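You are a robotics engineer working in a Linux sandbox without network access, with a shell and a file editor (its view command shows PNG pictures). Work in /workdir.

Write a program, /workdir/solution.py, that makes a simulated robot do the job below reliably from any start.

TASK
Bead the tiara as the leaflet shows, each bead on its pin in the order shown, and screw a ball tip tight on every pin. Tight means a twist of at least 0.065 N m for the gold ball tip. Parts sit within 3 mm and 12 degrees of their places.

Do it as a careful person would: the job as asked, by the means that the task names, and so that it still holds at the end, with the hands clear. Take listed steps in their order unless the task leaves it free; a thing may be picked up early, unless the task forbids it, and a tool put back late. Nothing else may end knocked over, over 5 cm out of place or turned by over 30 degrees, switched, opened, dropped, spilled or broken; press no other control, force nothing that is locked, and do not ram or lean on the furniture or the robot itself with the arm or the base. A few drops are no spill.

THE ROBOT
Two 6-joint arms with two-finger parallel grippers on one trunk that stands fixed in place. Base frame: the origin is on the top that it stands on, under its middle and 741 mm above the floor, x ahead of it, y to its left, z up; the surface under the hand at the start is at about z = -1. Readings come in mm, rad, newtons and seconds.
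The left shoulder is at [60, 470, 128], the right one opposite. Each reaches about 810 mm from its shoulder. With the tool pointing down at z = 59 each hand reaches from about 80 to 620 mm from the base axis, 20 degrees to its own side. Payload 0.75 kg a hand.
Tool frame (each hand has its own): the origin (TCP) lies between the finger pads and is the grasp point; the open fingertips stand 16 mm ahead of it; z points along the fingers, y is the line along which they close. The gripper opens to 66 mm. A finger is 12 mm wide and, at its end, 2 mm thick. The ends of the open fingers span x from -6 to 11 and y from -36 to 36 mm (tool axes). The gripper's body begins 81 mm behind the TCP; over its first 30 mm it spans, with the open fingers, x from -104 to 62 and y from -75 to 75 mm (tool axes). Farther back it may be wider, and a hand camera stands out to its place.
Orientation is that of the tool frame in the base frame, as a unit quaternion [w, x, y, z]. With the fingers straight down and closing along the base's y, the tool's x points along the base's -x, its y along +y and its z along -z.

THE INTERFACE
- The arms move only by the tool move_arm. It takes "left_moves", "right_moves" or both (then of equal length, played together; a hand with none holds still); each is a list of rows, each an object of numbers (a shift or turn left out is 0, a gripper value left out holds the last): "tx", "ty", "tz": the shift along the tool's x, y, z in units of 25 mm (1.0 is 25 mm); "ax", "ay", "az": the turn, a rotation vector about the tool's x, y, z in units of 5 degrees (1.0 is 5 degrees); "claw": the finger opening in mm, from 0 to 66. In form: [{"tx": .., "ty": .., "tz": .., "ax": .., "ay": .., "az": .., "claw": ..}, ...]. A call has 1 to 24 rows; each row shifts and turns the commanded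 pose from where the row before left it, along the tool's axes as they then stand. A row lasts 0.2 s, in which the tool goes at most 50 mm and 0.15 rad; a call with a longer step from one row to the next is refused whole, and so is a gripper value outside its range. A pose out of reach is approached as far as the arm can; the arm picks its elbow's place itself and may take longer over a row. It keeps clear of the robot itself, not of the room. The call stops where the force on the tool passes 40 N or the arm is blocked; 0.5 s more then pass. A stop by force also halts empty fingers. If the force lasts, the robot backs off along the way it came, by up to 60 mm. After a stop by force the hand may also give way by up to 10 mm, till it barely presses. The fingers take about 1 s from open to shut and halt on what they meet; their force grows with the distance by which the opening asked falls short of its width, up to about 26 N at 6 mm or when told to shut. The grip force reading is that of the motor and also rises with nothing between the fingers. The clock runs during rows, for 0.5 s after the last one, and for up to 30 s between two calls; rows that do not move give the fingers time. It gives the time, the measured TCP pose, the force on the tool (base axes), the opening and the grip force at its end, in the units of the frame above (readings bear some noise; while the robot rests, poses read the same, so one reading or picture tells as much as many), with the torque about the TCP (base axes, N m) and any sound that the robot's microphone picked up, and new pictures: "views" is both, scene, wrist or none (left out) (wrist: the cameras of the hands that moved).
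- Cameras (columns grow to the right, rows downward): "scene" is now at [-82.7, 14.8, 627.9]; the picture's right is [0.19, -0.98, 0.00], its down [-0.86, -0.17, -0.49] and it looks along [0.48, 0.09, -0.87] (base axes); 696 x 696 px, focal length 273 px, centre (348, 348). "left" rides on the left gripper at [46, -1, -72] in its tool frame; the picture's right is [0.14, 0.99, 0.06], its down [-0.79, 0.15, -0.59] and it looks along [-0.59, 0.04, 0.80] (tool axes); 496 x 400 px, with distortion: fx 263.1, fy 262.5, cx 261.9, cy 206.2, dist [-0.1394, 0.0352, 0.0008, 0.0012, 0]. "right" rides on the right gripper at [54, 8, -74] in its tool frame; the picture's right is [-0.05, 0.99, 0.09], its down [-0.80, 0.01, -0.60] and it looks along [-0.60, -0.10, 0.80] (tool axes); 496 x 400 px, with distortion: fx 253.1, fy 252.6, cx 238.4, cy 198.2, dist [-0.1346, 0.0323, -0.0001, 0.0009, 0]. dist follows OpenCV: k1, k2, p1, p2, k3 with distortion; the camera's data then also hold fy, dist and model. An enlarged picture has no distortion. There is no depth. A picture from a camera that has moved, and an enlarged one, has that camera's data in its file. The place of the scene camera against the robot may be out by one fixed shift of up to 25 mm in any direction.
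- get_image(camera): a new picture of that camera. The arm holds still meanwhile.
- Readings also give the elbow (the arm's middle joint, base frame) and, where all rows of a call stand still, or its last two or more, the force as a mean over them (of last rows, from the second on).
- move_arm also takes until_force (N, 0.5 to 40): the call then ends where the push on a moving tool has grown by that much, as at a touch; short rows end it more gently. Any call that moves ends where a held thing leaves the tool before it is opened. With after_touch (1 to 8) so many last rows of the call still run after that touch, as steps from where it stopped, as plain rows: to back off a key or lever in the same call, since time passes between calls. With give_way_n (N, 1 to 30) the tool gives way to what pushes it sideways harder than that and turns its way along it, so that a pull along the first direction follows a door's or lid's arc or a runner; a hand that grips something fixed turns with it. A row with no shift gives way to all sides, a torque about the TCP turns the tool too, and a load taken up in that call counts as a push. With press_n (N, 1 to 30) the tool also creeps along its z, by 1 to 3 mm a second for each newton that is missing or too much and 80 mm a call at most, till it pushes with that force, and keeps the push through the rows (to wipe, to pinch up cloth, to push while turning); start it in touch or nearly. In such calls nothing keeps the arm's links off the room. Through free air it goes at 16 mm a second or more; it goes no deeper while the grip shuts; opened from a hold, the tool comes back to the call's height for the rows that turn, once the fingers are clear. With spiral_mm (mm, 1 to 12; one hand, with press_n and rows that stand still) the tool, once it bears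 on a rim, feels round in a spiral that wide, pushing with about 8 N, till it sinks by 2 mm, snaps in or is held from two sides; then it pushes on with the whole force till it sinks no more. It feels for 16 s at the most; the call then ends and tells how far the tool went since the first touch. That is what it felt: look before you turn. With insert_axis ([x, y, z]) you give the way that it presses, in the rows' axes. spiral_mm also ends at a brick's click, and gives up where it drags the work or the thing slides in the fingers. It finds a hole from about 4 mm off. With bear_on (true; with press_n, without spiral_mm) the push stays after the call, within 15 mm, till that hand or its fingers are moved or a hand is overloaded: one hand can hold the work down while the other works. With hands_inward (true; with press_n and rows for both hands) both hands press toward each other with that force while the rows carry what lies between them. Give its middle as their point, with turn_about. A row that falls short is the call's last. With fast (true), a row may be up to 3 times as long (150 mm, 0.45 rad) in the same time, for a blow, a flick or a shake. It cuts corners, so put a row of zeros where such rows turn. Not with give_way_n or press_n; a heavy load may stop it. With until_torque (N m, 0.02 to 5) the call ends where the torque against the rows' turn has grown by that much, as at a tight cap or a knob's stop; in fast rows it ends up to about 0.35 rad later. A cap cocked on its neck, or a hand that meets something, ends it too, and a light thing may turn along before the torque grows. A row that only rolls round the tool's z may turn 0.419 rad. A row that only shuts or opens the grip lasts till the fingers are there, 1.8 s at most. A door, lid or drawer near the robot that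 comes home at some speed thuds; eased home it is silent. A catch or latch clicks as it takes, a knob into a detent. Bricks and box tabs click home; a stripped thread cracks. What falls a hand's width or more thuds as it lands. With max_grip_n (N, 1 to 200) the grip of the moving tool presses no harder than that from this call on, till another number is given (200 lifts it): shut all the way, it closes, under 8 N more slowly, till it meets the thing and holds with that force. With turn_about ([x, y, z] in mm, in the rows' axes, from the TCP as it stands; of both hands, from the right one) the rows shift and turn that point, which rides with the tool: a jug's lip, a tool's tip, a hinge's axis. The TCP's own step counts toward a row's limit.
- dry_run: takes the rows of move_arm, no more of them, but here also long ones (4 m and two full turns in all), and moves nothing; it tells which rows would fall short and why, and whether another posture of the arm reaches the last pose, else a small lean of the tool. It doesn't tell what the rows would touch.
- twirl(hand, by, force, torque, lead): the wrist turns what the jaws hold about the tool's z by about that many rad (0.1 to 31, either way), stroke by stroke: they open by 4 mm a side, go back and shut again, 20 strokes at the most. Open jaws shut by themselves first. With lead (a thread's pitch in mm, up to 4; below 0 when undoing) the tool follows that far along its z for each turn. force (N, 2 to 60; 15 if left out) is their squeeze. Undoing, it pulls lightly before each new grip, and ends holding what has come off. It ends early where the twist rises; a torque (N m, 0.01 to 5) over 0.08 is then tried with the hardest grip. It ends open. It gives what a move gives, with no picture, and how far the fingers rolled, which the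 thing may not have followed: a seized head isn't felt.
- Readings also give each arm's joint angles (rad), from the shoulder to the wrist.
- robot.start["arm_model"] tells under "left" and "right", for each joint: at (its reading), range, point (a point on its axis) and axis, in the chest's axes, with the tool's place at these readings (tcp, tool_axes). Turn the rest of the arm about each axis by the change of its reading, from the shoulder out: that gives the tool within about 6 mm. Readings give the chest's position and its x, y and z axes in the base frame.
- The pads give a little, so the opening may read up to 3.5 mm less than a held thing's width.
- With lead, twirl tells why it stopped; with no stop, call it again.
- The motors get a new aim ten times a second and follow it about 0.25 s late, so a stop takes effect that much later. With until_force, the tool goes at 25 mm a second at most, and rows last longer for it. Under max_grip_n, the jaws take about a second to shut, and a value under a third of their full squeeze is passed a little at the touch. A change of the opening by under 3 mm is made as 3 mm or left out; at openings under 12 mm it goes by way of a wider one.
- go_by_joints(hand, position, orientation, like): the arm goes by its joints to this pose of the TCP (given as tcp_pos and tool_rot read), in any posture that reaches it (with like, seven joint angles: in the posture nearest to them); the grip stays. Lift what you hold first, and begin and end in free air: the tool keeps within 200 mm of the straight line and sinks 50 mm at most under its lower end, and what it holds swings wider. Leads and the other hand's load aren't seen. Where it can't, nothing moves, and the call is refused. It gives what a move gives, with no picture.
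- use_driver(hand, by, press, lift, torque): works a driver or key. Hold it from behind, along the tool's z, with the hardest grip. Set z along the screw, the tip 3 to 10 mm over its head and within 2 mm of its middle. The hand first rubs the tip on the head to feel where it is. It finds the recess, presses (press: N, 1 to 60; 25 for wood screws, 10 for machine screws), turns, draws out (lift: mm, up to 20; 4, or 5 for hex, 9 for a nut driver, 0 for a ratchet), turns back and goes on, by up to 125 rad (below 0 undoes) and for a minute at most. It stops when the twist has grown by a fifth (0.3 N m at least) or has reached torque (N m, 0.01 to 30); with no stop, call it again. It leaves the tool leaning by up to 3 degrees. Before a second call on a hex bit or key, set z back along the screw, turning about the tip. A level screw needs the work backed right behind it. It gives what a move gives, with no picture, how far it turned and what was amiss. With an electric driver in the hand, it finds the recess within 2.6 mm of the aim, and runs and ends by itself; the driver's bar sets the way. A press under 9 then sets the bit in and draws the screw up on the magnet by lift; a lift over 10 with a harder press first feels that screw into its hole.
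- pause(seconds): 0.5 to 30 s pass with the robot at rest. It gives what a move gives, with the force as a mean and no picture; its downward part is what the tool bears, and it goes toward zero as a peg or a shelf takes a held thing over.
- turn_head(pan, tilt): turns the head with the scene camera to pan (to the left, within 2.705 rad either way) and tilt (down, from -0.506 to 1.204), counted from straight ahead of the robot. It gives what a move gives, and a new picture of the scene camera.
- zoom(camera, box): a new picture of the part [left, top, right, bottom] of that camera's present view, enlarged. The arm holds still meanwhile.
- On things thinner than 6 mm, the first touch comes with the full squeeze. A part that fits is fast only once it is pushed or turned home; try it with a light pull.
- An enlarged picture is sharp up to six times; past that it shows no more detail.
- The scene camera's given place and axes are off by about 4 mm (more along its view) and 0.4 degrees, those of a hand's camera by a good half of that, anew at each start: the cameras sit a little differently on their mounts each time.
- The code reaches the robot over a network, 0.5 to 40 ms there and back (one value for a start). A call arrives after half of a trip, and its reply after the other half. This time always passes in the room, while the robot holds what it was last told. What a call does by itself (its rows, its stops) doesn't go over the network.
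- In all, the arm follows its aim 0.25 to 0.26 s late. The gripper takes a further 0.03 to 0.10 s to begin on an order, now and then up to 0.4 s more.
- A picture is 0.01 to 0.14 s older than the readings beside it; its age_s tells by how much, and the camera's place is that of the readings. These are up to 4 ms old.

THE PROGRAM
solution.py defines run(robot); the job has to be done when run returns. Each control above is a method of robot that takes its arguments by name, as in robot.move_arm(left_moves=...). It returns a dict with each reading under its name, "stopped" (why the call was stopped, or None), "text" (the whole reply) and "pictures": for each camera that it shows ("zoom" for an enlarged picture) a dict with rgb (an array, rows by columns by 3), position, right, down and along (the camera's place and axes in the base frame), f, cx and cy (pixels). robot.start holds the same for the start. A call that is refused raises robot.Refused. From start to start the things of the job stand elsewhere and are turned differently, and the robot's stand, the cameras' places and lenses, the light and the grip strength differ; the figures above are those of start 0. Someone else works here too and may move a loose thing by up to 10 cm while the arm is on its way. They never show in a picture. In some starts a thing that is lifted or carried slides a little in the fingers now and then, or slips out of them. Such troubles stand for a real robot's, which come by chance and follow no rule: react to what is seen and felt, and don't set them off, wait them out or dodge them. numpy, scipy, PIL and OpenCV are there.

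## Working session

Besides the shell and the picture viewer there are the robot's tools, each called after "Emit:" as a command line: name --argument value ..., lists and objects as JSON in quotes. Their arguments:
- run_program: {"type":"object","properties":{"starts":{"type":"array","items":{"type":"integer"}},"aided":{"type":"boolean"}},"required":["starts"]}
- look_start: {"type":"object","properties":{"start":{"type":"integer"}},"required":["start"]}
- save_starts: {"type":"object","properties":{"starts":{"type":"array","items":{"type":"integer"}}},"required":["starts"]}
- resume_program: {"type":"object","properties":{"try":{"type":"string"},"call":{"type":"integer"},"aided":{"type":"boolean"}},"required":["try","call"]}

Start 0 reads:
time: 0.0
left_tcp_pos: [320.6, 147.3, 226.5]
left_tool_rot: [-0.005, 0.003, 1.0, 0.006]
left_contact_force: [0.4, -0.2, 0.1]
left_torque: [-0.01, 0.02, -0.02]
left_gripper_width: 66.0
left_grip_force: 0.0
left_joint angles: [0.892, 0.201, 0.0, 1.316, 0.002, 1.641, 0.887]
left_elbow: [134.1, 378.0, 410.1]
right_tcp_pos: [269.8, -102.3, 274.2]
right_tool_rot: [-0.003, -0.002, 1.0, -0.006]
right_contact_force: [0.6, 1.0, 0.3]
right_torque: [-0.05, 0.0, 0.01]
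right_gripper_width: 66.0
right_grip_force: 0.0
right_joint angles: [1.052, 0.26, 0.0, 1.07, 0.0, 1.826, 1.047]
right_elbow: [127.0, -353.0, 403.0]
chest position: [0.0, -0.2, 128.0]
chest axes: [[1.0, 0.0004, 0.0], [-0.0004, 1.0, 0.0], [0.0, 0.0, 1.0]]
head pan, tilt: [0.19, 1.059]
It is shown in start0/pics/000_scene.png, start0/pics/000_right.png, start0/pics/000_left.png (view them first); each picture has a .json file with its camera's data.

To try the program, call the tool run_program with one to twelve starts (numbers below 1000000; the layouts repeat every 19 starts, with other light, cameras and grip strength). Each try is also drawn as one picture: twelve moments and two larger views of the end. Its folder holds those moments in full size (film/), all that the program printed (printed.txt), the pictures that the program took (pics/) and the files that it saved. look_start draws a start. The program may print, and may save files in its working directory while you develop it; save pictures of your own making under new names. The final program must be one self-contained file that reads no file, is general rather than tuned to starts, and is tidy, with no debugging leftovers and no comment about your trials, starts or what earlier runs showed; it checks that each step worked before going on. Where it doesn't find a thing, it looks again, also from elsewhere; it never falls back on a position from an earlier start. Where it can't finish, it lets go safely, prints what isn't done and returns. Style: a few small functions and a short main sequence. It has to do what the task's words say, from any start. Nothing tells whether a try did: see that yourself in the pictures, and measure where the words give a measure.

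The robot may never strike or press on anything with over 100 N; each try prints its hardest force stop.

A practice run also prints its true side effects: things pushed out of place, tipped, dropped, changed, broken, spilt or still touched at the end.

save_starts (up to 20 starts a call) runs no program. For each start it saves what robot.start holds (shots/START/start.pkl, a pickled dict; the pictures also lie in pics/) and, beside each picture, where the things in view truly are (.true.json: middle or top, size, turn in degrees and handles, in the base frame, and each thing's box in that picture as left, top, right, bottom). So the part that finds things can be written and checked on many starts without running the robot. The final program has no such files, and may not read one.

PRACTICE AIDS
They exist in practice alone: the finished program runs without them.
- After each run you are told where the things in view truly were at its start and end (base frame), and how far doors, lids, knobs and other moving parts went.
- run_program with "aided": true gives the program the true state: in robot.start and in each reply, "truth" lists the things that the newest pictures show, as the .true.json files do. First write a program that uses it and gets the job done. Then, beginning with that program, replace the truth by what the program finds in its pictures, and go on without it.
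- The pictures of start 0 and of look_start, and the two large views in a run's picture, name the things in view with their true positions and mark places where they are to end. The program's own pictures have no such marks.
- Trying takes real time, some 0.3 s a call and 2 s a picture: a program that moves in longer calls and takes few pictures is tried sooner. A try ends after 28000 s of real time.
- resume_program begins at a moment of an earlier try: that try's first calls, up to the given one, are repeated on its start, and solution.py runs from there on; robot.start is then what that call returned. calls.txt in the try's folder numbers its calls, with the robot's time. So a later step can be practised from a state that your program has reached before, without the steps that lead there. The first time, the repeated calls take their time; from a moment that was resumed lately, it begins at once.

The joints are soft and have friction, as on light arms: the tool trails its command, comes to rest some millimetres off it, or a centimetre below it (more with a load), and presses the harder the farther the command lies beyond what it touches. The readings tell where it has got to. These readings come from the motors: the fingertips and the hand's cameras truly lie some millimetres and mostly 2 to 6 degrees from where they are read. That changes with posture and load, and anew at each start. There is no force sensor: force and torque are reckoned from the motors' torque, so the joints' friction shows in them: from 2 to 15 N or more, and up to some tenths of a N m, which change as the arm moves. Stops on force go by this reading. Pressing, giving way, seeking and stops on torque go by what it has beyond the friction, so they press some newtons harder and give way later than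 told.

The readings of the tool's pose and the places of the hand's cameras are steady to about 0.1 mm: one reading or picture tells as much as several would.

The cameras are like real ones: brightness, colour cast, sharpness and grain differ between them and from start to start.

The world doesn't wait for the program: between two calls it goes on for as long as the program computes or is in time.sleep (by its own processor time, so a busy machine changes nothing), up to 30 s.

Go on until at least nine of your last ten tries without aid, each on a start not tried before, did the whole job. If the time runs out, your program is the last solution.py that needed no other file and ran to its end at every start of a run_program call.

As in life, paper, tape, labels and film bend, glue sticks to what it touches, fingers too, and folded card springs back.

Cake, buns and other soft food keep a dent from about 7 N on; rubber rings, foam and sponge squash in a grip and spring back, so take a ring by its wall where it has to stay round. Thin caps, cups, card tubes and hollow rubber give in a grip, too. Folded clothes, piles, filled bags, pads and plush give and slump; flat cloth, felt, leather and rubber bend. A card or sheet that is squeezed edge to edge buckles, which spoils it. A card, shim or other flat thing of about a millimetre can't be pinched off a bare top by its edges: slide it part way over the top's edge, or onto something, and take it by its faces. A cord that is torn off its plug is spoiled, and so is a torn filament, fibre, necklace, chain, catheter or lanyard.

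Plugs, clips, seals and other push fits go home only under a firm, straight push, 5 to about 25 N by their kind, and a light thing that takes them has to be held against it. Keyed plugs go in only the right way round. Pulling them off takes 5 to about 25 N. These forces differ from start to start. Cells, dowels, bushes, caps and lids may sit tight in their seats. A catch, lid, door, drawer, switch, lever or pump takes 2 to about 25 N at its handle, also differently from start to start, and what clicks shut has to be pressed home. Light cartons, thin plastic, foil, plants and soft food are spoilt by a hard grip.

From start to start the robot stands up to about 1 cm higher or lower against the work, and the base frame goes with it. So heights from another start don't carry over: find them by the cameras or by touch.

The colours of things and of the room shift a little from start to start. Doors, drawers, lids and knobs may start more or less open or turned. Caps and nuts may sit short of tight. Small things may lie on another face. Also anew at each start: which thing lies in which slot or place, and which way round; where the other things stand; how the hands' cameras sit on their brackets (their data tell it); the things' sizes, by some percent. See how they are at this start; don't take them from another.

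```bash
cd /workdir; ls -laR . | head -50; cat start0/pics/*.json; nproc; free -g
```

```text
.:
total 16
drwxr-xr-x  4 agent agent 4096 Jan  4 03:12 .
drwxr-xr-x 22 root  root  4096 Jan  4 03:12 ..
drwxr-xr-x  2 agent agent 4096 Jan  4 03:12 pics
drwxr-xr-x  3 agent agent 4096 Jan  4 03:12 start0

./pics:
total 8
drwxr-xr-x 2 agent agent 4096 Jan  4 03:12 .
drwxr-xr-x 4 agent agent 4096 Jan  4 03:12 ..

./start0:
total 12
drwxr-xr-x 3 agent agent 4096 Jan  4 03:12 .
drwxr-xr-x 4 agent agent 4096 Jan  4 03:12 ..
drwxr-xr-x 2 agent agent 4096 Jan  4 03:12 pics

./start0/pics:
total 1292
drwxr-xr-x 2 agent agent   4096 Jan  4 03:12 .
drwxr-xr-x 3 agent agent   4096 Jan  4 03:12 ..
-rw-r--r-- 1 agent agent    273 Jan  1  1970 000_left.json
-rw-r--r-- 1 agent agent 240496 Jan  1  1970 000_left.png
-rw-r--r-- 1 agent agent    275 Jan  1  1970 000_right.json
-rw-r--r-- 1 agent agent 309258 Jan  1  1970 000_right.png
-rw-r--r-- 1 agent agent    193 Jan  1  1970 000_scene.json
-rw-r--r-- 1 agent agent 748397 Jan  1  1970 000_scene.png
{"position": [274.4, 146.2, 299.1], "right": [-0.1357, 0.9897, -0.0458], "down": [0.8008, 0.1368, 0.583], "along": [0.5832, 0.0424, -0.8111], "f": 263.1, "cx": 261.9, "cy": 206.2, "fy": 262.5, "dist": [-0.1394, 0.0352, 0.0008, 0.0012, 0], "model": "radial", "age_s": 0.091}{"position": [216.3, -92.4, 350.0], "right": [0.0441, 0.9937, -0.1026], "down": [0.8053, 0.0253, 0.5924], "along": [0.5913, -0.1088, -0.7991], "f": 253.1, "cx": 238.4, "cy": 198.2, "fy": 252.6, "dist": [-0.1346, 0.0323, -0.0001, 0.0009, 0], "model": "radial", "age_s": 0.082}{"position": [-82.7, 14.8, 627.9], "right": [0.1894, -0.9819, 0.0], "down": [-0.856, -0.1651, -0.4899], "along": [0.4811, 0.0928, -0.8718], "f": 272.6, "cx": 348.0, "cy": 348.0, "age_s": 0.106}2
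               total        used        free      shared  buff/cache   available
Mem:               3           0           3           0           0           3
Swap:              0           0           0
```

View /workdir/start0/pics/000_scene.png

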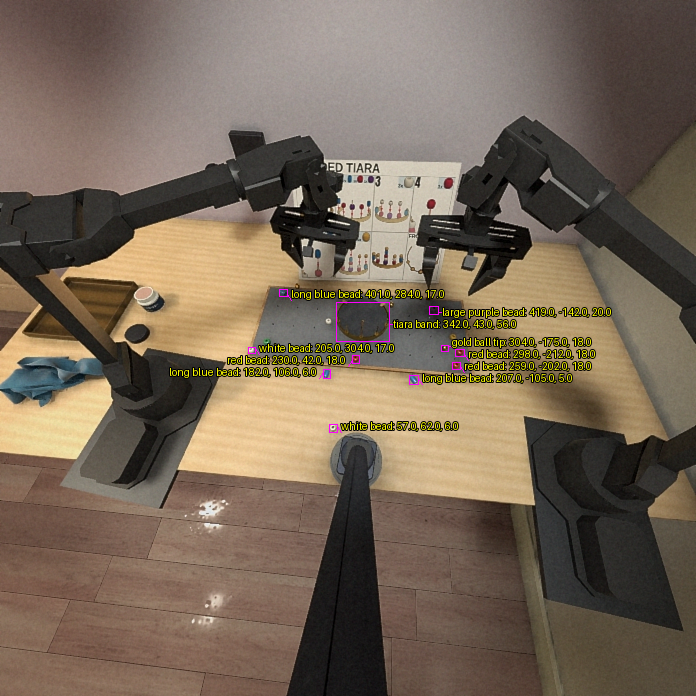

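View /workdir/start0/pics/000_right.png

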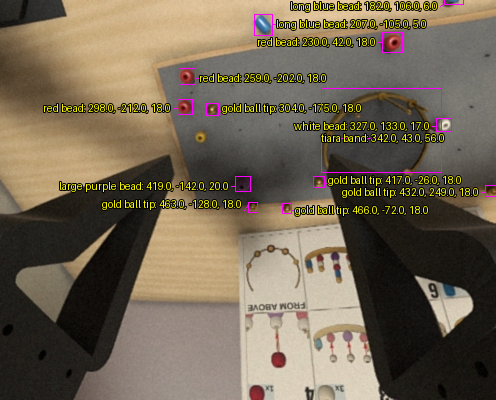

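View /workdir/start0/pics/000_left.png

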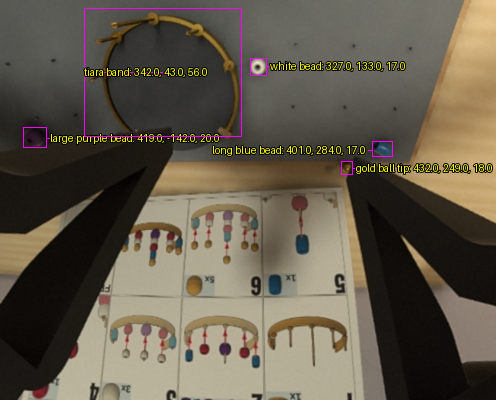

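Emit:
save_starts --starts '[0,1,2,3,4,5,6,7,8,9,10,11,12,13,14,15,16,17,18]'

```text
shots/0: start.pkl, pics/000_scene.true.json, pics/000_right.true.json, pics/000_left.true.json
shots/1: start.pkl, pics/000_scene.true.json, pics/000_right.true.json, pics/000_left.true.json
shots/2: start.pkl, pics/000_scene.true.json, pics/000_right.true.json, pics/000_left.true.json
shots/3: start.pkl, pics/000_scene.true.json, pics/000_right.true.json, pics/000_left.true.json
shots/4: start.pkl, pics/000_scene.true.json, pics/000_right.true.json, pics/000_left.true.json
shots/5: start.pkl, pics/000_scene.true.json, pics/000_right.true.json, pics/000_left.true.json
shots/6: start.pkl, pics/000_scene.true.json, pics/000_right.true.json, pics/000_left.true.json
shots/7: start.pkl, pics/000_scene.true.json, pics/000_right.true.json, pics/000_left.true.json
shots/8: start.pkl, pics/000_scene.true.json, pics/000_right.true.json, pics/000_left.true.json
shots/9: start.pkl, pics/000_scene.true.json, pics/000_right.true.json, pics/000_left.true.json
shots/10: start.pkl, pics/000_scene.true.json, pics/000_right.true.json, pics/000_left.true.json
shots/11: start.pkl, pics/000_scene.true.json, pics/000_right.true.json, pics/000_left.true.json
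shots/12: start.pkl, pics/000_scene.true.json, pics/000_right.true.json, pics/000_left.true.json
shots/13: start.pkl, pics/000_scene.true.json, pics/000_right.true.json, pics/000_left.true.json
shots/14: start.pkl, pics/000_scene.true.json, pics/000_right.true.json, pics/000_left.true.json
shots/15: start.pkl, pics/000_scene.true.json, pics/000_right.true.json, pics/000_left.true.json
shots/16: start.pkl, pics/000_scene.true.json, pics/000_right.true.json, pics/000_left.true.json
shots/17: start.pkl, pics/000_scene.true.json, pics/000_right.true.json, pics/000_left.true.json
shots/18: start.pkl, pics/000_scene.true.json, pics/000_right.true.json, pics/000_left.true.json
```

```bash
cd /workdir; ls -R shots/0; cat shots/0/pics/000_scene.true.json; echo; python3 -c "
import pickle
s=pickle.load(open('shots/0/start.pkl','rb'))
for k,v in s.items():
    if k!='pictures': print(k,v)
for k,v in s['pictures'].items(): print(k,{a:(b if a!='rgb' else b.shape) for a,b in v.items()})
"; python3 -c "import cv2,scipy,numpy,sys;print(cv2.__version__,scipy.__version__,numpy.__version__,sys.version)"; pip list 2>/dev/null
```

```text
shots/0:
pics
start.pkl

shots/0/pics:
000_left.json
000_left.png
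000_left.true.json
000_right.json
000_right.png
000_right.true.json
000_scene.json
000_scene.png
000_scene.true.json
{"time_s": 0.0, "things": [{"name": "large purple bead", "centre": [419.0, -142.0, 20.0], "size": [22.0, 22.0, 19.0], "yaw": -102.0, "tilt": 0, "foot_top_z": [10.0, 29.0], "box": [429, 306, 438, 314]}, {"name": "white bead", "centre": [57.0, 62.0, 6.0], "size": [15.0, 15.0, 13.0], "yaw": 97.0, "tilt": 0, "foot_top_z": [-1.0, 12.0], "box": [329, 424, 337, 432]}, {"name": "red bead", "centre": [259.0, -202.0, 18.0], "size": [18.0, 18.0, 16.0], "yaw": -107.0, "tilt": 0, "foot_top_z": [10.0, 26.0], "box": [452, 362, 460, 369]}, {"name": "long blue bead", "centre": [401.0, 284.0, 17.0], "size": [14.0, 14.0, 19.0], "yaw": -77.0, "tilt": 90, "foot_top_z": [10.0, 24.0], "box": [279, 289, 287, 296]}, {"name": "red bead", "centre": [230.0, 42.0, 18.0], "size": [18.0, 18.0, 16.0], "yaw": -126.0, "tilt": 0, "foot_top_z": [10.0, 26.0], "box": [352, 355, 359, 363]}, {"name": "white bead", "centre": [327.0, 133.0, 17.0], "size": [15.0, 15.0, 13.0], "yaw": -171.0, "tilt": 0, "foot_top_z": [10.0, 23.0]}, {"name": "red bead", "centre": [298.0, -212.0, 18.0], "size": [18.0, 18.0, 16.0], "yaw": -147.0, "tilt": 0, "foot_top_z": [10.0, 26.0], "box": [455, 349, 464, 356]}, {"name": "white bead", "centre": [205.0, 304.0, 17.0], "size": [15.0, 15.0, 13.0], "yaw": -139.0, "tilt": 0, "foot_top_z": [10.0, 23.0], "box": [248, 347, 255, 353]}, {"name": "long blue bead", "centre": [207.0, -105.0, 5.0], "size": [14.0, 14.0, 19.0], "yaw": -49.0, "tilt": 90, "foot_top_z": [-4.0, 15.0], "box": [409, 375, 418, 384]}, {"name": "long blue bead", "centre": [182.0, 106.0, 6.0], "size": [14.0, 14.0, 19.0], "yaw": -7.0, "tilt": 90, "foot_top_z": [-1.0, 13.0], "box": [323, 369, 330, 378]}, {"name":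 "gold ball tip", "centre": [304.0, -175.0, 18.0], "size": [14.0, 14.0, 16.0], "yaw": -179.0, "tilt": 0, "foot_top_z": [10.0, 26.0], "box": [441, 345, 448, 351]}, {"name": "gold ball tip", "centre": [466.0, -72.0, 18.0], "size": [14.0, 14.0, 16.0], "yaw": 76.0, "tilt": 0, "foot_top_z": [10.0, 26.0]}, {"name": "gold ball tip", "centre": [417.0, -26.0, 18.0], "size": [14.0, 14.0, 16.0], "yaw": -106.0, "tilt": 0, "foot_top_z": [10.0, 26.0]}, {"name": "gold ball tip", "centre": [463.0, -128.0, 18.0], "size": [14.0, 14.0, 16.0], "yaw": 53.0, "tilt": 0, "foot_top_z": [10.0, 26.0]}, {"name": "gold ball tip", "centre": [432.0, 249.0, 18.0], "size": [14.0, 14.0, 16.0], "yaw": -116.0, "tilt": 0, "foot_top_z": [10.0, 26.0]}, {"name": "tiara band", "centre": [342.0, 43.0, 56.0], "size": [142.0, 115.0, 93.0], "yaw": -84.0, "tilt": 0, "foot_top_z": [10.0, 103.0], "box": [336, 302, 389, 341]}]}
stopped None
text time: 0.0
left_tcp_pos: [320.6, 147.3, 226.5]
left_tool_rot: [-0.005, 0.003, 1.0, 0.006]
left_contact_force: [0.4, -0.2, 0.1]
left_torque: [-0.01, 0.02, -0.02]
left_gripper_width: 66.0
left_grip_force: 0.0
left_joint angles: [0.892, 0.201, 0.0, 1.316, 0.002, 1.641, 0.887]
left_elbow: [134.1, 378.0, 410.1]
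right_tcp_pos: [269.8, -102.3, 274.2]
right_tool_rot: [-0.003, -0.002, 1.0, -0.006]
right_contact_force: [0.6, 1.0, 0.3]
right_torque: [-0.05, 0.0, 0.01]
right_gripper_width: 66.0
right_grip_force: 0.0
right_joint angles: [1.052, 0.26, 0.0, 1.07, 0.0, 1.826, 1.047]
right_elbow: [127.0, -353.0, 403.0]
chest position: [0.0, -0.2, 128.0]
chest axes: [[1.0, 0.0004, 0.0], [-0.0004, 1.0, 0.0], [0.0, 0.0, 1.0]]
head pan, tilt: [0.19, 1.059]
time 0.0
left_tcp_pos [320.6, 147.3, 226.5]
left_tool_rot [-0.005, 0.003, 1.0, 0.006]
left_contact_force [0.4, -0.2, 0.1]
left_torque [-0.01, 0.02, -0.02]
left_gripper_width 66.0
left_grip_force 0.0
left_joint angles [0.892, 0.201, 0.0, 1.316, 0.002, 1.641, 0.887]
left_elbow [134.1, 378.0, 410.1]
right_tcp_pos [269.8, -102.3, 274.2]
right_tool_rot [-0.003, -0.002, 1.0, -0.006]
right_contact_force [0.6, 1.0, 0.3]
right_torque [-0.05, 0.0, 0.01]
right_gripper_width 66.0
right_grip_force 0.0
right_joint angles [1.052, 0.26, 0.0, 1.07, 0.0, 1.826, 1.047]
right_elbow [127.0, -353.0, 403.0]
chest position [0.0, -0.2, 128.0]
chest axes [[1.0, 0.0004, 0.0], [-0.0004, 1.0, 0.0], [0.0, 0.0, 1.0]]
head pan, tilt [0.19, 1.059]
arm_model {'left': {'at': [0.89151, 0.20141, 0.0, 1.3158, 0.00157, 1.64026, 0.88593], 'range': [[-3.05433, 3.05433], [-1.81514, 1.22173], [0.0, 0.0], [0.03491, 3.10669], [-3.05433, 3.05433], [-1.8326, 2.19911], [-3.05433, 3.05433]], 'point': [[60.0, 470.0, -48.0], [60.0, 470.0, 0.0], [60.0, 470.0, 0.0], [134.4, 377.9, 282.1], [259.9, 222.5, 292.7], [322.6, 144.8, 298.1], [321.4, 146.0, 193.4]], 'axis': [[0.0, 0.0, -1.0], [0.778, 0.6283, 0.0], [0.0, 0.0, 0.0], [0.778, 0.6283, 0.0], [-0.6274, 0.7769, -0.0534], [0.778, 0.6282, -0.0015], [0.0113, -0.0115, 0.9999]], 'slides': [False, False, False, False, False, False, False], 'tcp': [320.4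, 147.1, 98.4], 'tool_axes': [[-0.9999, 0.0048, 0.0105], [0.0049, 0.9999, 0.0114], [-0.0105, 0.0115, -0.9999]]}, 'right': {'at': [1.05226, 0.26023, 0.0, 1.07041, 0.00017, 1.82527, 1.0479], 'range': [[-3.05433, 3.05433], [-1.81514, 1.22173], [0.0, 0.0], [0.03491, 3.10669], [-3.05433, 3.05433], [-1.8326, 2.19911], [-3.05433, 3.05433]], 'point': [[60.0, -470.0, -48.0], [60.0, -470.0, 0.0], [60.0, -470.0, 0.0], [126.8, -353.0, 274.6], [223.1, -184.2, 322.2], [271.2, -99.9, 346.0], [270.4, -101.2, 241.2]], 'axis': [[0.0, 0.0, 1.0], [-0.8686, 0.4956, 0.0], [0.0, 0.0, 0.0], [-0.8686, 0.4956, 0.0], [0.4814, 0.8436, 0.2379], [-0.8686, 0.4955, 0.0002], [-0.0073, -0.0122, -0.9999]], 'slides': [False, False, False, False, False, False, False], 'tcp': [269.8, -102.3, 146.2], 'tool_axes': [[-1.0, -0.0036, 0.0065], [-0.0037, 0.9999, -0.0122], [-0.0065, -0.0122, -0.9999]]}}
scene {'position': array([-82.7,  14.8, 627.9]), 'right': array([ 0.1894, -0.9819,  0.    ]), 'down': array([-0.856 , -0.1651, -0.4899]), 'along': array([ 0.4811,  0.0928, -0.8718]), 'f': 272.6, 'cx': 348.0, 'cy': 348.0, 'age_s': 0.106, 'rgb': (696, 696, 3)}
right {'position': array([216.3, -92.4, 350. ]), 'right': array([ 0.0441,  0.9937, -0.1026]), 'down': array([0.8053, 0.0253, 0.5924]), 'along': array([ 0.5913, -0.1088, -0.7991]), 'f': 253.1, 'cx': 238.4, 'cy': 198.2, 'fy': 252.6, 'dist': array([-1.346e-01,  3.230e-02, -1.000e-04,  9.000e-04,  0.000e+00]), 'model': 'radial', 'age_s': 0.082, 'rgb': (400, 496, 3)}
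left {'position': array([274.4, 146.2, 299.1]), 'right': array([-0.1357,  0.9897, -0.0458]), 'down': array([0.8008, 0.1368, 0.583 ]), 'along': array([ 0.5832,  0.0424, -0.8111]), 'f': 263.1, 'cx': 261.9, 'cy': 206.2, 'fy': 262.5, 'dist': array([-0.1394,  0.0352,  0.0008,  0.0012,  0.    ]), 'model': 'radial', 'age_s': 0.091, 'rgb': (400, 496, 3)}
4.12.0 1.16.1 2.3.5 3.13.15 (main, Aug  5 2026, 12:25:43) [GCC 15.3.0]
```

```bash
cd /workdir; python3 -c "
import json,glob
for s in range(19):
    T={}
    for c in ['scene','left','right']:
        for t in json.load(open(f'shots/{s}/pics/000_{c}.true.json'))['things']:
            T[(t['name'],tuple(t['centre']))]=t
    print('---',s,len(T))
    for k,t in sorted(T.items()):
        print('  ',t['name'],t['centre'],t['size'],t['yaw'],t['tilt'],t['foot_top_z'],{a:b for a,b in t.items() if a not in ('name','centre','size','yaw','tilt','foot_top_z','box')} or '')
" > truths.txt; head -120 truths.txt; grep -- --- truths.txt | tr '\n' ' '; grep tiara truths.txt
python3 -c "
import cv2,numpy as np,pickle
ims=[]
for s in range(19):
    st=pickle.load(open(f'shots/{s}/start.pkl','rb'))
    ims.append(st['pictures']['scene']['rgb'][100:500,100:600,::-1])
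ims.append(ims[0]*0)
for k in range(3):
    a=ims[k*6:k*6+6]
    cv2.imwrite(f'pics/m{k}.png',np.vstack([np.hstack(a[:3]),np.hstack(a[3:])]))
"
```

```text
--- 0 16
   gold ball tip [304.0, -175.0, 18.0] [14.0, 14.0, 16.0] -179.0 0 [10.0, 26.0] 
   gold ball tip [417.0, -26.0, 18.0] [14.0, 14.0, 16.0] -106.0 0 [10.0, 26.0] 
   gold ball tip [432.0, 249.0, 18.0] [14.0, 14.0, 16.0] -116.0 0 [10.0, 26.0] 
   gold ball tip [463.0, -128.0, 18.0] [14.0, 14.0, 16.0] 53.0 0 [10.0, 26.0] 
   gold ball tip [466.0, -72.0, 18.0] [14.0, 14.0, 16.0] 76.0 0 [10.0, 26.0] 
   large purple bead [419.0, -142.0, 20.0] [22.0, 22.0, 19.0] -102.0 0 [10.0, 29.0] 
   long blue bead [182.0, 106.0, 6.0] [14.0, 14.0, 19.0] -7.0 90 [-1.0, 13.0] 
   long blue bead [207.0, -105.0, 5.0] [14.0, 14.0, 19.0] -49.0 90 [-4.0, 15.0] 
   long blue bead [401.0, 284.0, 17.0] [14.0, 14.0, 19.0] -77.0 90 [10.0, 24.0] 
   red bead [230.0, 42.0, 18.0] [18.0, 18.0, 16.0] -126.0 0 [10.0, 26.0] 
   red bead [259.0, -202.0, 18.0] [18.0, 18.0, 16.0] -107.0 0 [10.0, 26.0] 
   red bead [298.0, -212.0, 18.0] [18.0, 18.0, 16.0] -147.0 0 [10.0, 26.0] 
   tiara band [342.0, 43.0, 56.0] [142.0, 115.0, 93.0] -84.0 0 [10.0, 103.0] 
   white bead [57.0, 62.0, 6.0] [15.0, 15.0, 13.0] 97.0 0 [-1.0, 12.0] 
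   white bead [205.0, 304.0, 17.0] [15.0, 15.0, 13.0] -139.0 0 [10.0, 23.0] 
   white bead [327.0, 133.0, 17.0] [15.0, 15.0, 13.0] -171.0 0 [10.0, 23.0] 
--- 1 16
   gold ball tip [148.0, 207.0, -2.0] [13.0, 13.0, 15.0] 13.0 0 [-9.0, 6.0] 
   gold ball tip [190.0, -215.0, -3.0] [13.0, 13.0, 15.0] -40.0 83 [-12.0, 7.0] 
   gold ball tip [426.0, 33.0, -2.0] [13.0, 13.0, 15.0] 114.0 106 [-13.0, 9.0] 
   large purple bead [165.0, -76.0, 0.0] [21.0, 21.0, 18.0] 35.0 0 [-9.0, 9.0] 
   long blue bead [191.0, 216.0, 8.0] [13.0, 13.0, 18.0] -5.0 90 [1.0, 15.0] 
   long blue bead [220.0, -70.0, 8.0] [13.0, 13.0, 18.0] -90.0 90 [1.0, 15.0] 
   long blue bead [336.0, 237.0, 8.0] [13.0, 13.0, 18.0] 61.0 90 [1.0, 15.0] 
   red bead [174.0, 24.0, -1.0] [17.0, 17.0, 15.0] 167.0 0 [-9.0, 6.0] 
   red bead [339.0, -224.0, -1.0] [17.0, 17.0, 15.0] 33.0 0 [-9.0, 6.0] 
   red bead [373.0, -147.0, 9.0] [17.0, 17.0, 15.0] 104.0 0 [1.0, 17.0] 
   tiara band [300.0, 101.0, 45.0] [134.0, 108.0, 88.0] -84.0 0 [1.0, 89.0] 
   tiara bead board [292.0, 100.0, 2.0] [538.0, 230.0, 23.0] -84.0 0 [-9.0, 14.0] 
   white bead [201.0, 278.0, 8.0] [15.0, 15.0, 12.0] 62.0 0 [1.0, 14.0] 
   white bead [264.0, 381.0, -3.0] [15.0, 15.0, 12.0] -177.0 0 [-9.0, 3.0] 
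   white bead [361.0, 179.0, 8.0] [15.0, 15.0, 12.0] 135.0 0 [1.0, 14.0] 
   yellow bead [302.0, -126.0, 8.0] [15.0, 15.0, 12.0] -84.0 0 [1.0, 14.0] 
--- 2 16
   gold ball tip [89.0, 23.0, 7.0] [14.0, 14.0, 15.0] -13.0 0 [-1.0, 15.0] 
   gold ball tip [185.0, -111.0, 18.0] [14.0, 14.0, 15.0] 33.0 0 [11.0, 26.0] 
   gold ball tip [195.0, 254.0, 18.0] [14.0, 14.0, 15.0] -68.0 0 [11.0, 26.0] 
   gold ball tip [298.0, 171.0, 18.0] [14.0, 14.0, 15.0] 84.0 0 [11.0, 26.0] 
   gold ball tip [341.0, -107.0, 6.0] [14.0, 14.0, 15.0] 97.0 83 [-4.0, 16.0] 
   large purple bead [62.0, -97.0, 9.0] [22.0, 22.0, 19.0] -174.0 0 [-1.0, 19.0] 
   long blue bead [147.0, -4.0, 18.0] [14.0, 14.0, 19.0] -27.0 90 [11.0, 25.0] 
   long blue bead [218.0, -156.0, 18.0] [14.0, 14.0, 19.0] 1.0 90 [11.0, 25.0] 
   long blue bead [353.0, 148.0, 18.0] [14.0, 14.0, 19.0] 43.0 90 [11.0, 25.0] 
   red bead [72.0, -165.0, 8.0] [18.0, 18.0, 16.0] 4.0 0 [-1.0, 16.0] 
   red bead [159.0, -296.0, 8.0] [18.0, 18.0, 16.0] 158.0 0 [-1.0, 16.0] 
   red bead [247.0, 85.0, 19.0] [18.0, 18.0, 16.0] 115.0 0 [11.0, 27.0] 
   tiara band [230.0, -10.0, 57.0] [141.0, 114.0, 92.0] -96.0 0 [11.0, 103.0] 
   white bead [27.0, 117.0, 6.0] [15.0, 15.0, 13.0] -127.0 0 [-1.0, 13.0] 
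   white bead [266.0, 314.0, 6.0] [15.0, 15.0, 13.0] 136.0 0 [-1.0, 13.0] 
   white bead [349.0, 230.0, 17.0] [15.0, 15.0, 13.0] 153.0 0 [11.0, 24.0] 
--- 3 16
   gold ball tip [73.0, -269.0, 8.0] [15.0, 15.0, 16.0] -80.0 0 [0.0, 16.0] 
   gold ball tip [102.0, -221.0, 19.0] [15.0, 15.0, 16.0] 138.0 0 [11.0, 27.0] 
   gold ball tip [189.0, 82.0, 19.0] [15.0, 15.0, 16.0] 53.0 0 [11.0, 27.0] 
   gold ball tip [246.0, 202.0, 19.0] [15.0, 15.0, 16.0] 164.0 0 [11.0, 27.0] 
   gold ball tip [338.0, 203.0, 19.0] [15.0, 15.0, 16.0] 50.0 0 [11.0, 27.0] 
   large purple bead [109.0, -334.0, 10.0] [23.0, 23.0, 20.0] 14.0 111 [-7.0, 28.0] 
   long blue bead [78.0, 129.0, 7.0] [15.0, 15.0, 20.0] -127.0 90 [0.0, 14.0] 
   long blue bead [128.0, -164.0, 18.0] [15.0, 15.0, 20.0] 131.0 90 [11.0, 26.0] 
   long blue bead [199.0, 257.0, 18.0] [15.0, 15.0, 20.0] 11.0 90 [11.0, 26.0] 
   red bead [69.0, -159.0, 8.0] [19.0, 19.0, 17.0] -1.0 0 [0.0, 16.0] 
   red bead [260.0, 246.0, 20.0] [19.0, 19.0, 17.0] 150.0 0 [11.0, 28.0] 
   red bead [291.0, 238.0, 20.0] [19.0, 19.0, 17.0] -155.0 0 [11.0, 28.0] 
   tiara band [247.0, -22.0, 59.0] [147.0, 119.0, 96.0] -93.0 0 [11.0, 107.0] 
   white bead [242.0, -245.0, 18.0] [16.0, 16.0, 14.0] -111.0 0 [11.0, 25.0] 
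   white bead [317.0, -268.0, 18.0] [16.0, 16.0, 14.0] 68.0 0 [11.0, 25.0] 
   white bead [345.0, -127.0, 18.0] [16.0, 16.0, 14.0] 99.0 0 [11.0, 25.0] 
--- 4 16
   gold ball tip [207.0, -190.0, 12.0] [14.0, 14.0, 16.0] -37.0 0 [4.0, 20.0] 
   gold ball tip [210.0, 237.0, 1.0] [14.0, 14.0, 16.0] -29.0 0 [-7.0, 9.0] 
   gold ball tip [231.0, 41.0, 12.0] [14.0, 14.0, 16.0] 116.0 0 [4.0, 20.0] 
   gold ball tip [245.0, 0.0, 12.0] [14.0, 14.0, 16.0] -106.0 0 [4.0, 20.0] 
   gold ball tip [328.0, 179.0, 12.0] [14.0, 14.0, 16.0] -158.0 0 [4.0, 20.0] 
   large purple bead [434.0, 167.0, 14.0] [22.0, 22.0, 20.0] 123.0 0 [4.0, 24.0] 
   long blue bead [197.0, 36.0, 0.0] [14.0, 14.0, 20.0] 106.0 90 [-7.0, 7.0] 
   long blue bead [292.0, -246.0, 12.0] [14.0, 14.0, 20.0] -171.0 90 [4.0, 19.0] 
   long blue bead [330.0, -131.0, 12.0] [14.0, 14.0, 20.0] -7.0 90 [4.0, 19.0] 
   red bead [313.0, 135.0, 13.0] [18.0, 18.0, 16.0] 75.0 0 [4.0, 21.0] 
   red bead [372.0, 282.0, 13.0] [18.0, 18.0, 16.0] -157.0 0 [4.0, 21.0] 
   red bead [457.0, 288.0, 13.0] [18.0, 18.0, 16.0] -55.0 0 [4.0, 21.0] 
   tiara band [343.0, 25.0, 51.0] [144.0, 116.0, 94.0] -97.0 0 [4.0, 98.0] 
   white bead [183.0, -7.0, 0.0] [16.0, 16.0, 13.0] -31.0 0 [-7.0, 6.0] 
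   white bead [269.0, 208.0, 11.0] [16.0, 16.0, 13.0] 142.0 0 [4.0, 18.0] 
   white bead [447.0, 68.0, 11.0] [16.0, 16.0, 13.0] -60.0 0 [4.0, 18.0] 
--- 5 16
   gold ball tip [181.0, 141.0, 14.0] [15.0, 15.0, 16.0] -27.0 0 [6.0, 22.0] 
   gold ball tip [188.0, -54.0, 2.0] [15.0, 15.0, 16.0] -78.0 0 [-6.0, 11.0] 
   gold ball tip [237.0, 211.0, 14.0] [15.0, 15.0, 16.0] -129.0 0 [6.0, 22.0] 
   gold ball tip [267.0, -62.0, 14.0] [15.0, 15.0, 16.0] 150.0 0 [6.0, 22.0] 
   gold ball tip [425.0, -216.0, 14.0] [15.0, 15.0, 16.0] -105.0 0 [6.0, 22.0] 
   large purple bead [352.0, -242.0, 16.0] [23.0, 23.0, 20.0] -153.0 0 [6.0, 26.0] 
   long blue bead [211.0, -92.0, 13.0] [15.0, 15.0, 20.0] 152.0 90 [6.0, 21.0] 
   long blue bead [341.0, -82.0, 13.0] [15.0, 15.0, 20.0] -126.0 90 [6.0, 21.0] 
   long blue bead [375.0, 241.0, 13.0] [15.0, 15.0, 20.0] 135.0 90 [6.0, 21.0] 
   red bead [142.0, 145.0, 3.0] [19.0, 19.0, 17.0] 24.0 0 [-6.0, 11.0] 
   red bead [281.0, -195.0, 15.0] [19.0, 19.0, 17.0] -60.0 0 [6.0, 23.0] 
   red bead [326.0, 313.0, 15.0] [19.0, 19.0, 17.0] -124.0 0 [6.0, 23.0] 
   white bead [170.0, 36.0, 1.0] [16.0, 16.0, 14.0] -155.0 180 [-6.0, 8.0] 
   white bead [203.0, -18.0, 13.0] [16.0, 16.0, 14.0] 77.0 0 [6.0, 20.0] 
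   white bead [371.0, 298.0, 13.0] [16.0, 16.0, 14.0] 49.0 0 [6.0, 20.0] 
   yellow bead [332.0, -205.0, 13.0] [16.0, 16.0, 14.0] -83.0 0 [6.0, 20.0] 
--- 6 16
   gold ball tip [196.0, 9.0, 13.0] [15.0, 15.0, 16.0] 73.0 0 [5.0, 21.0] 
   gold ball tip [253.0, -301.0, 13.0] [15.0, 15.0, 16.0] -137.0 0 [5.0, 21.0] 
   gold ball tip [297.0, 132.0, 13.0] [15.0, 15.0, 16.0] -1.0 0 [5.0, 21.0] 
   gold ball tip [365.0, 88.0, 13.0] [15.0, 15.0, 16.0] 10.0 0 [5.0, 21.0] 
   gold ball tip [380.0, -249.0, 13.0] [15.0, 15.0, 16.0] 156.0 0 [5.0, 21.0] 
   large purple bead [163.0, 71.0, 4.0] [22.0, 22.0, 20.0] -83.0 111 [-13.0, 21.0] 
   long blue bead [220.0, -92.0, 12.0] [14.0, 14.0, 20.0] 163.0 90 [5.0, 19.0] 
   long blue bead [317.0, 255.0, 12.0] [14.0, 14.0, 20.0] -157.0 90 [5.0, 19.0] 
   long blue bead [438.0, -56.0, 12.0] [14.0, 14.0, 20.0] 148.0 90 [5.0, 19.0] 
   red bead [176.0, -134.0, 2.0] [19.0, 19.0, 17.0] -147.0 0 [-7.0, 10.0] 
   red bead [200.0, 269.0, 13.0] [19.0, 19.0, 17.0] 94.0 0 [5.0, 21.0] 
   red bead [205.0, -238.0, 13.0] [19.0, 19.0, 17.0] 2.0 0 [5.0, 21.0] 
   tiara band [325.0, -11.0, 52.0] [145.0, 118.0, 95.0] -90.0 0 [5.0, 100.0] 
   white bead [315.0, 85.0, 12.0] [16.0, 16.0, 14.0] -177.0 0 [5.0, 18.0] 
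   white bead [415.0, 28.0, 12.0] [16.0, 16.0, 14.0] 68.0 0 [5.0, 18.0] 
   white bead [434.0, 203.0, 12.0] [16.0, 16.0, 14.0] -115.0 0 [5.0, 18.0] 
--- 7 16
--- 0 16 --- 1 16 --- 2 16 --- 3 16 --- 4 16 --- 5 16 --- 6 16 --- 7 16 --- 8 16 --- 9 16 --- 10 16 --- 11 16 --- 12 16 --- 13 16 --- 14 16 --- 15 16 --- 16 16 --- 17 16 --- 18 16    tiara band [342.0, 43.0, 56.0] [142.0, 115.0, 93.0] -84.0 0 [10.0, 103.0] 
   tiara band [300.0, 101.0, 45.0] [134.0, 108.0, 88.0] -84.0 0 [1.0, 89.0] 
   tiara bead board [292.0, 100.0, 2.0] [538.0, 230.0, 23.0] -84.0 0 [-9.0, 14.0] 
   tiara band [230.0, -10.0, 57.0] [141.0, 114.0, 92.0] -96.0 0 [11.0, 103.0] 
   tiara band [247.0, -22.0, 59.0] [147.0, 119.0, 96.0] -93.0 0 [11.0, 107.0] 
   tiara band [343.0, 25.0, 51.0] [144.0, 116.0, 94.0] -97.0 0 [4.0, 98.0] 
   tiara band [325.0, -11.0, 52.0] [145.0, 118.0, 95.0] -90.0 0 [5.0, 100.0] 
   tiara leaflet [465.0, 18.0, 123.0] [420.0, 193.0, 265.0] -86.0 0 [-9.0, 256.0] 
   tiara band [305.0, 33.0, 54.0] [139.0, 112.0, 91.0] -90.0 0 [9.0, 99.0] 
   tiara band [278.0, -67.0, 52.0] [144.0, 116.0, 94.0] -93.0 0 [5.0, 99.0] 
   tiara band [304.0, 4.0, 44.0] [133.0, 108.0, 87.0] -84.0 0 [1.0, 88.0] 
   tiara bead board [296.0, 4.0, 2.0] [534.0, 229.0, 23.0] -84.0 0 [-10.0, 13.0] 
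   tiara leaflet [581.0, 1.0, 123.0] [420.0, 193.0, 265.0] -85.0 0 [-10.0, 256.0] 
   tiara band [266.0, 9.0, 52.0] [137.0, 111.0, 90.0] -88.0 0 [7.0, 97.0] 
   tiara bead board [258.0, 9.0, 8.0] [549.0, 235.0, 24.0] -88.0 0 [-3.0, 20.0] 
   tiara leaflet [526.0, 15.0, 129.0] [420.0, 193.0, 265.0] -94.0 0 [-3.0, 262.0] 
   tiara band [285.0, 45.0, 46.0] [131.0, 106.0, 86.0] -89.0 0 [3.0, 88.0] 
   tiara band [299.0, -67.0, 50.0] [148.0, 119.0, 96.0] -89.0 0 [2.0, 98.0] 
   tiara band [320.0, 20.0, 50.0] [144.0, 116.0, 94.0] -86.0 0 [3.0, 96.0] 
   tiara bead board [311.0, 19.0, 4.0] [576.0, 247.0, 25.0] -86.0 0 [-9.0, 16.0] 
   tiara band [305.0, -33.0, 53.0] [135.0, 109.0, 88.0] -90.0 0 [9.0, 97.0] 
   tiara band [318.0, -32.0, 57.0] [151.0, 122.0, 99.0] -95.0 0 [7.0, 106.0] 
```

View /workdir/pics/m0.png

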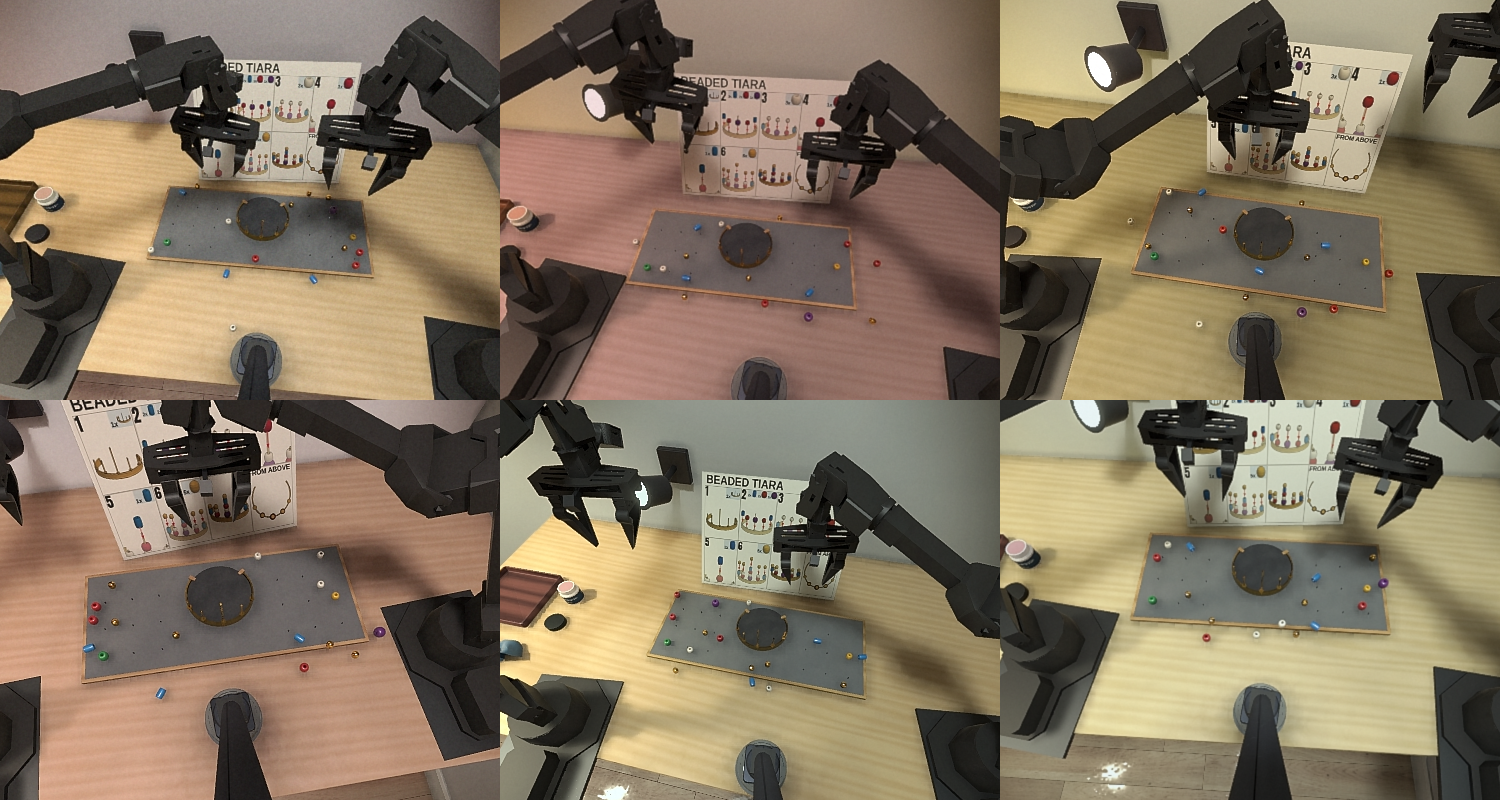

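View /workdir/pics/m1.png

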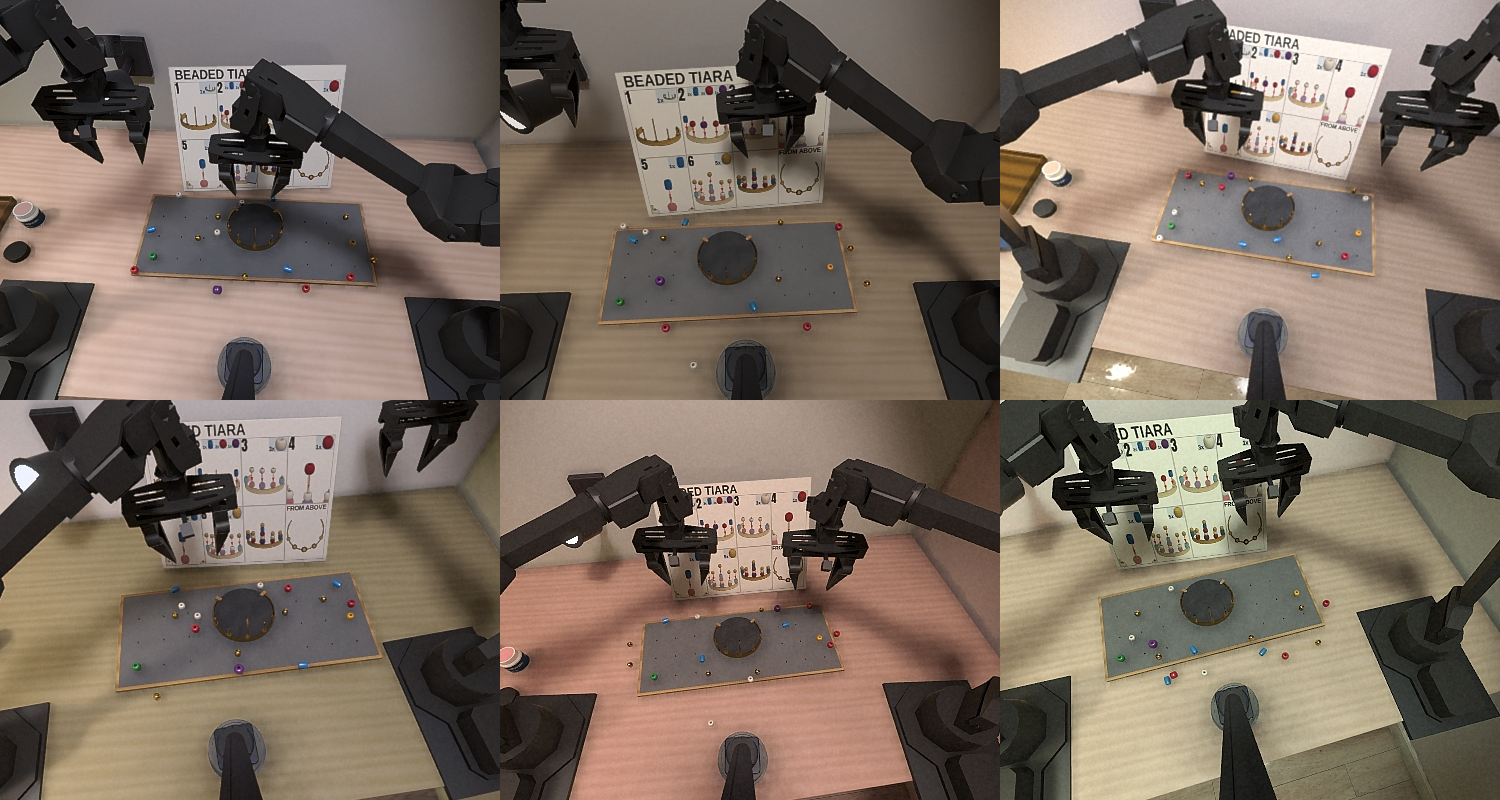

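View /workdir/pics/m2.png

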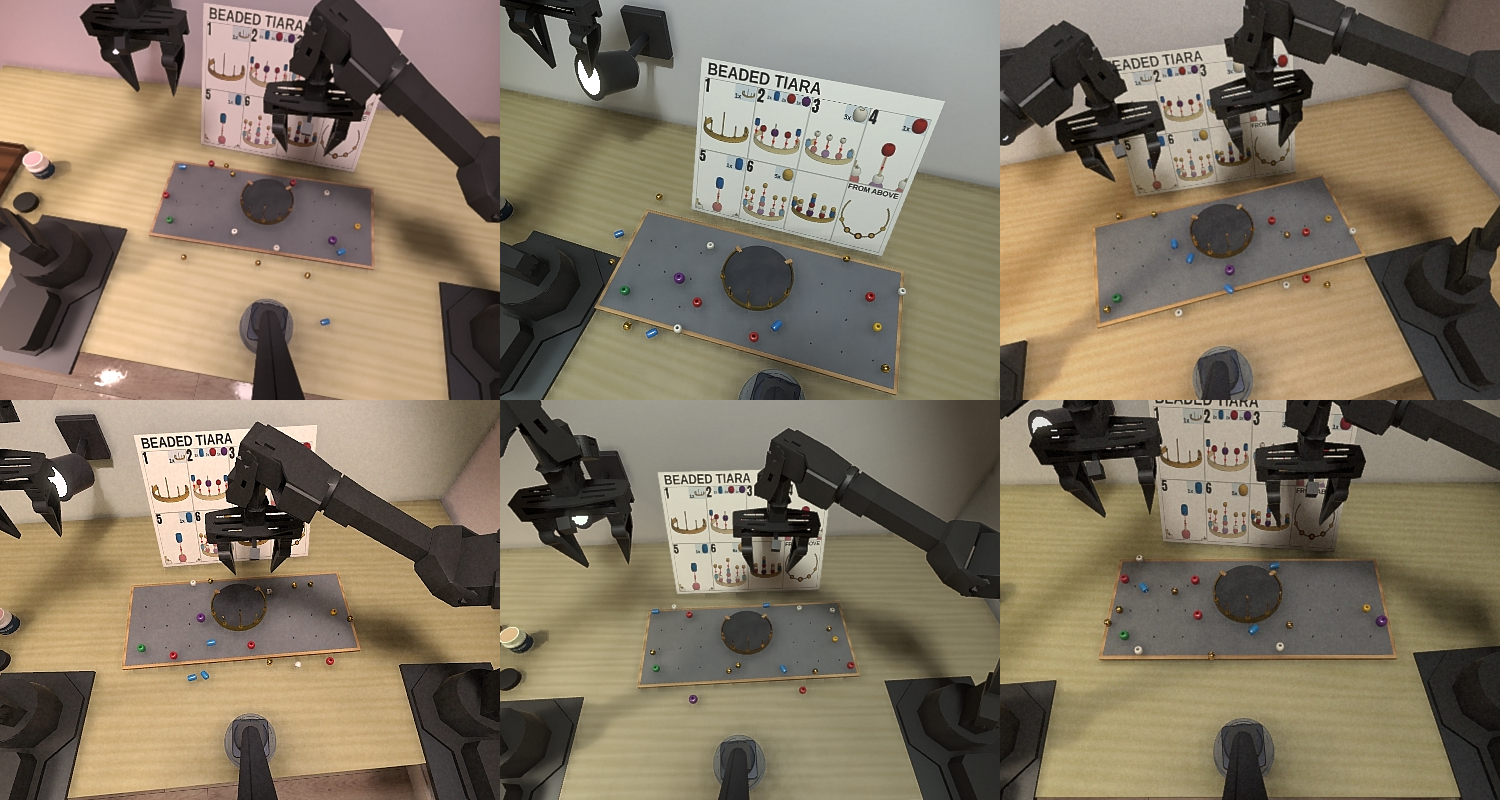

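```bash
cd /workdir; cat > solution.py <<'E'
import numpy as np, cv2
def run(robot):
    def z(name, cam, box):
        r = robot.zoom(camera=cam, box=box)
        p = r['pictures']['zoom']
        print(name, {k:(v if k!='rgb' else v.shape) for k,v in p.items()})
        cv2.imwrite(name+'.png', p['rgb'][:,:,::-1])
        return r
    r=z('leaf', 'scene', [285,130,550,395])
    print(r['text'])
    print(r.keys())
    print(r.get('truth'))
    z('leaf1', 'scene', [285,150,425,290])
    z('leaf2', 'scene', [405,170,545,310])
    z('leaf3', 'scene', [365,240,505,380])
    z('leaf4', 'scene', [285,220,405,340])
    z('tiara', 'scene', [305,325,410,430])
    z('b1', 'scene', [205,340,320,455])
    z('b2', 'scene', [400,340,515,455])
E
```

```text
(no output)
```

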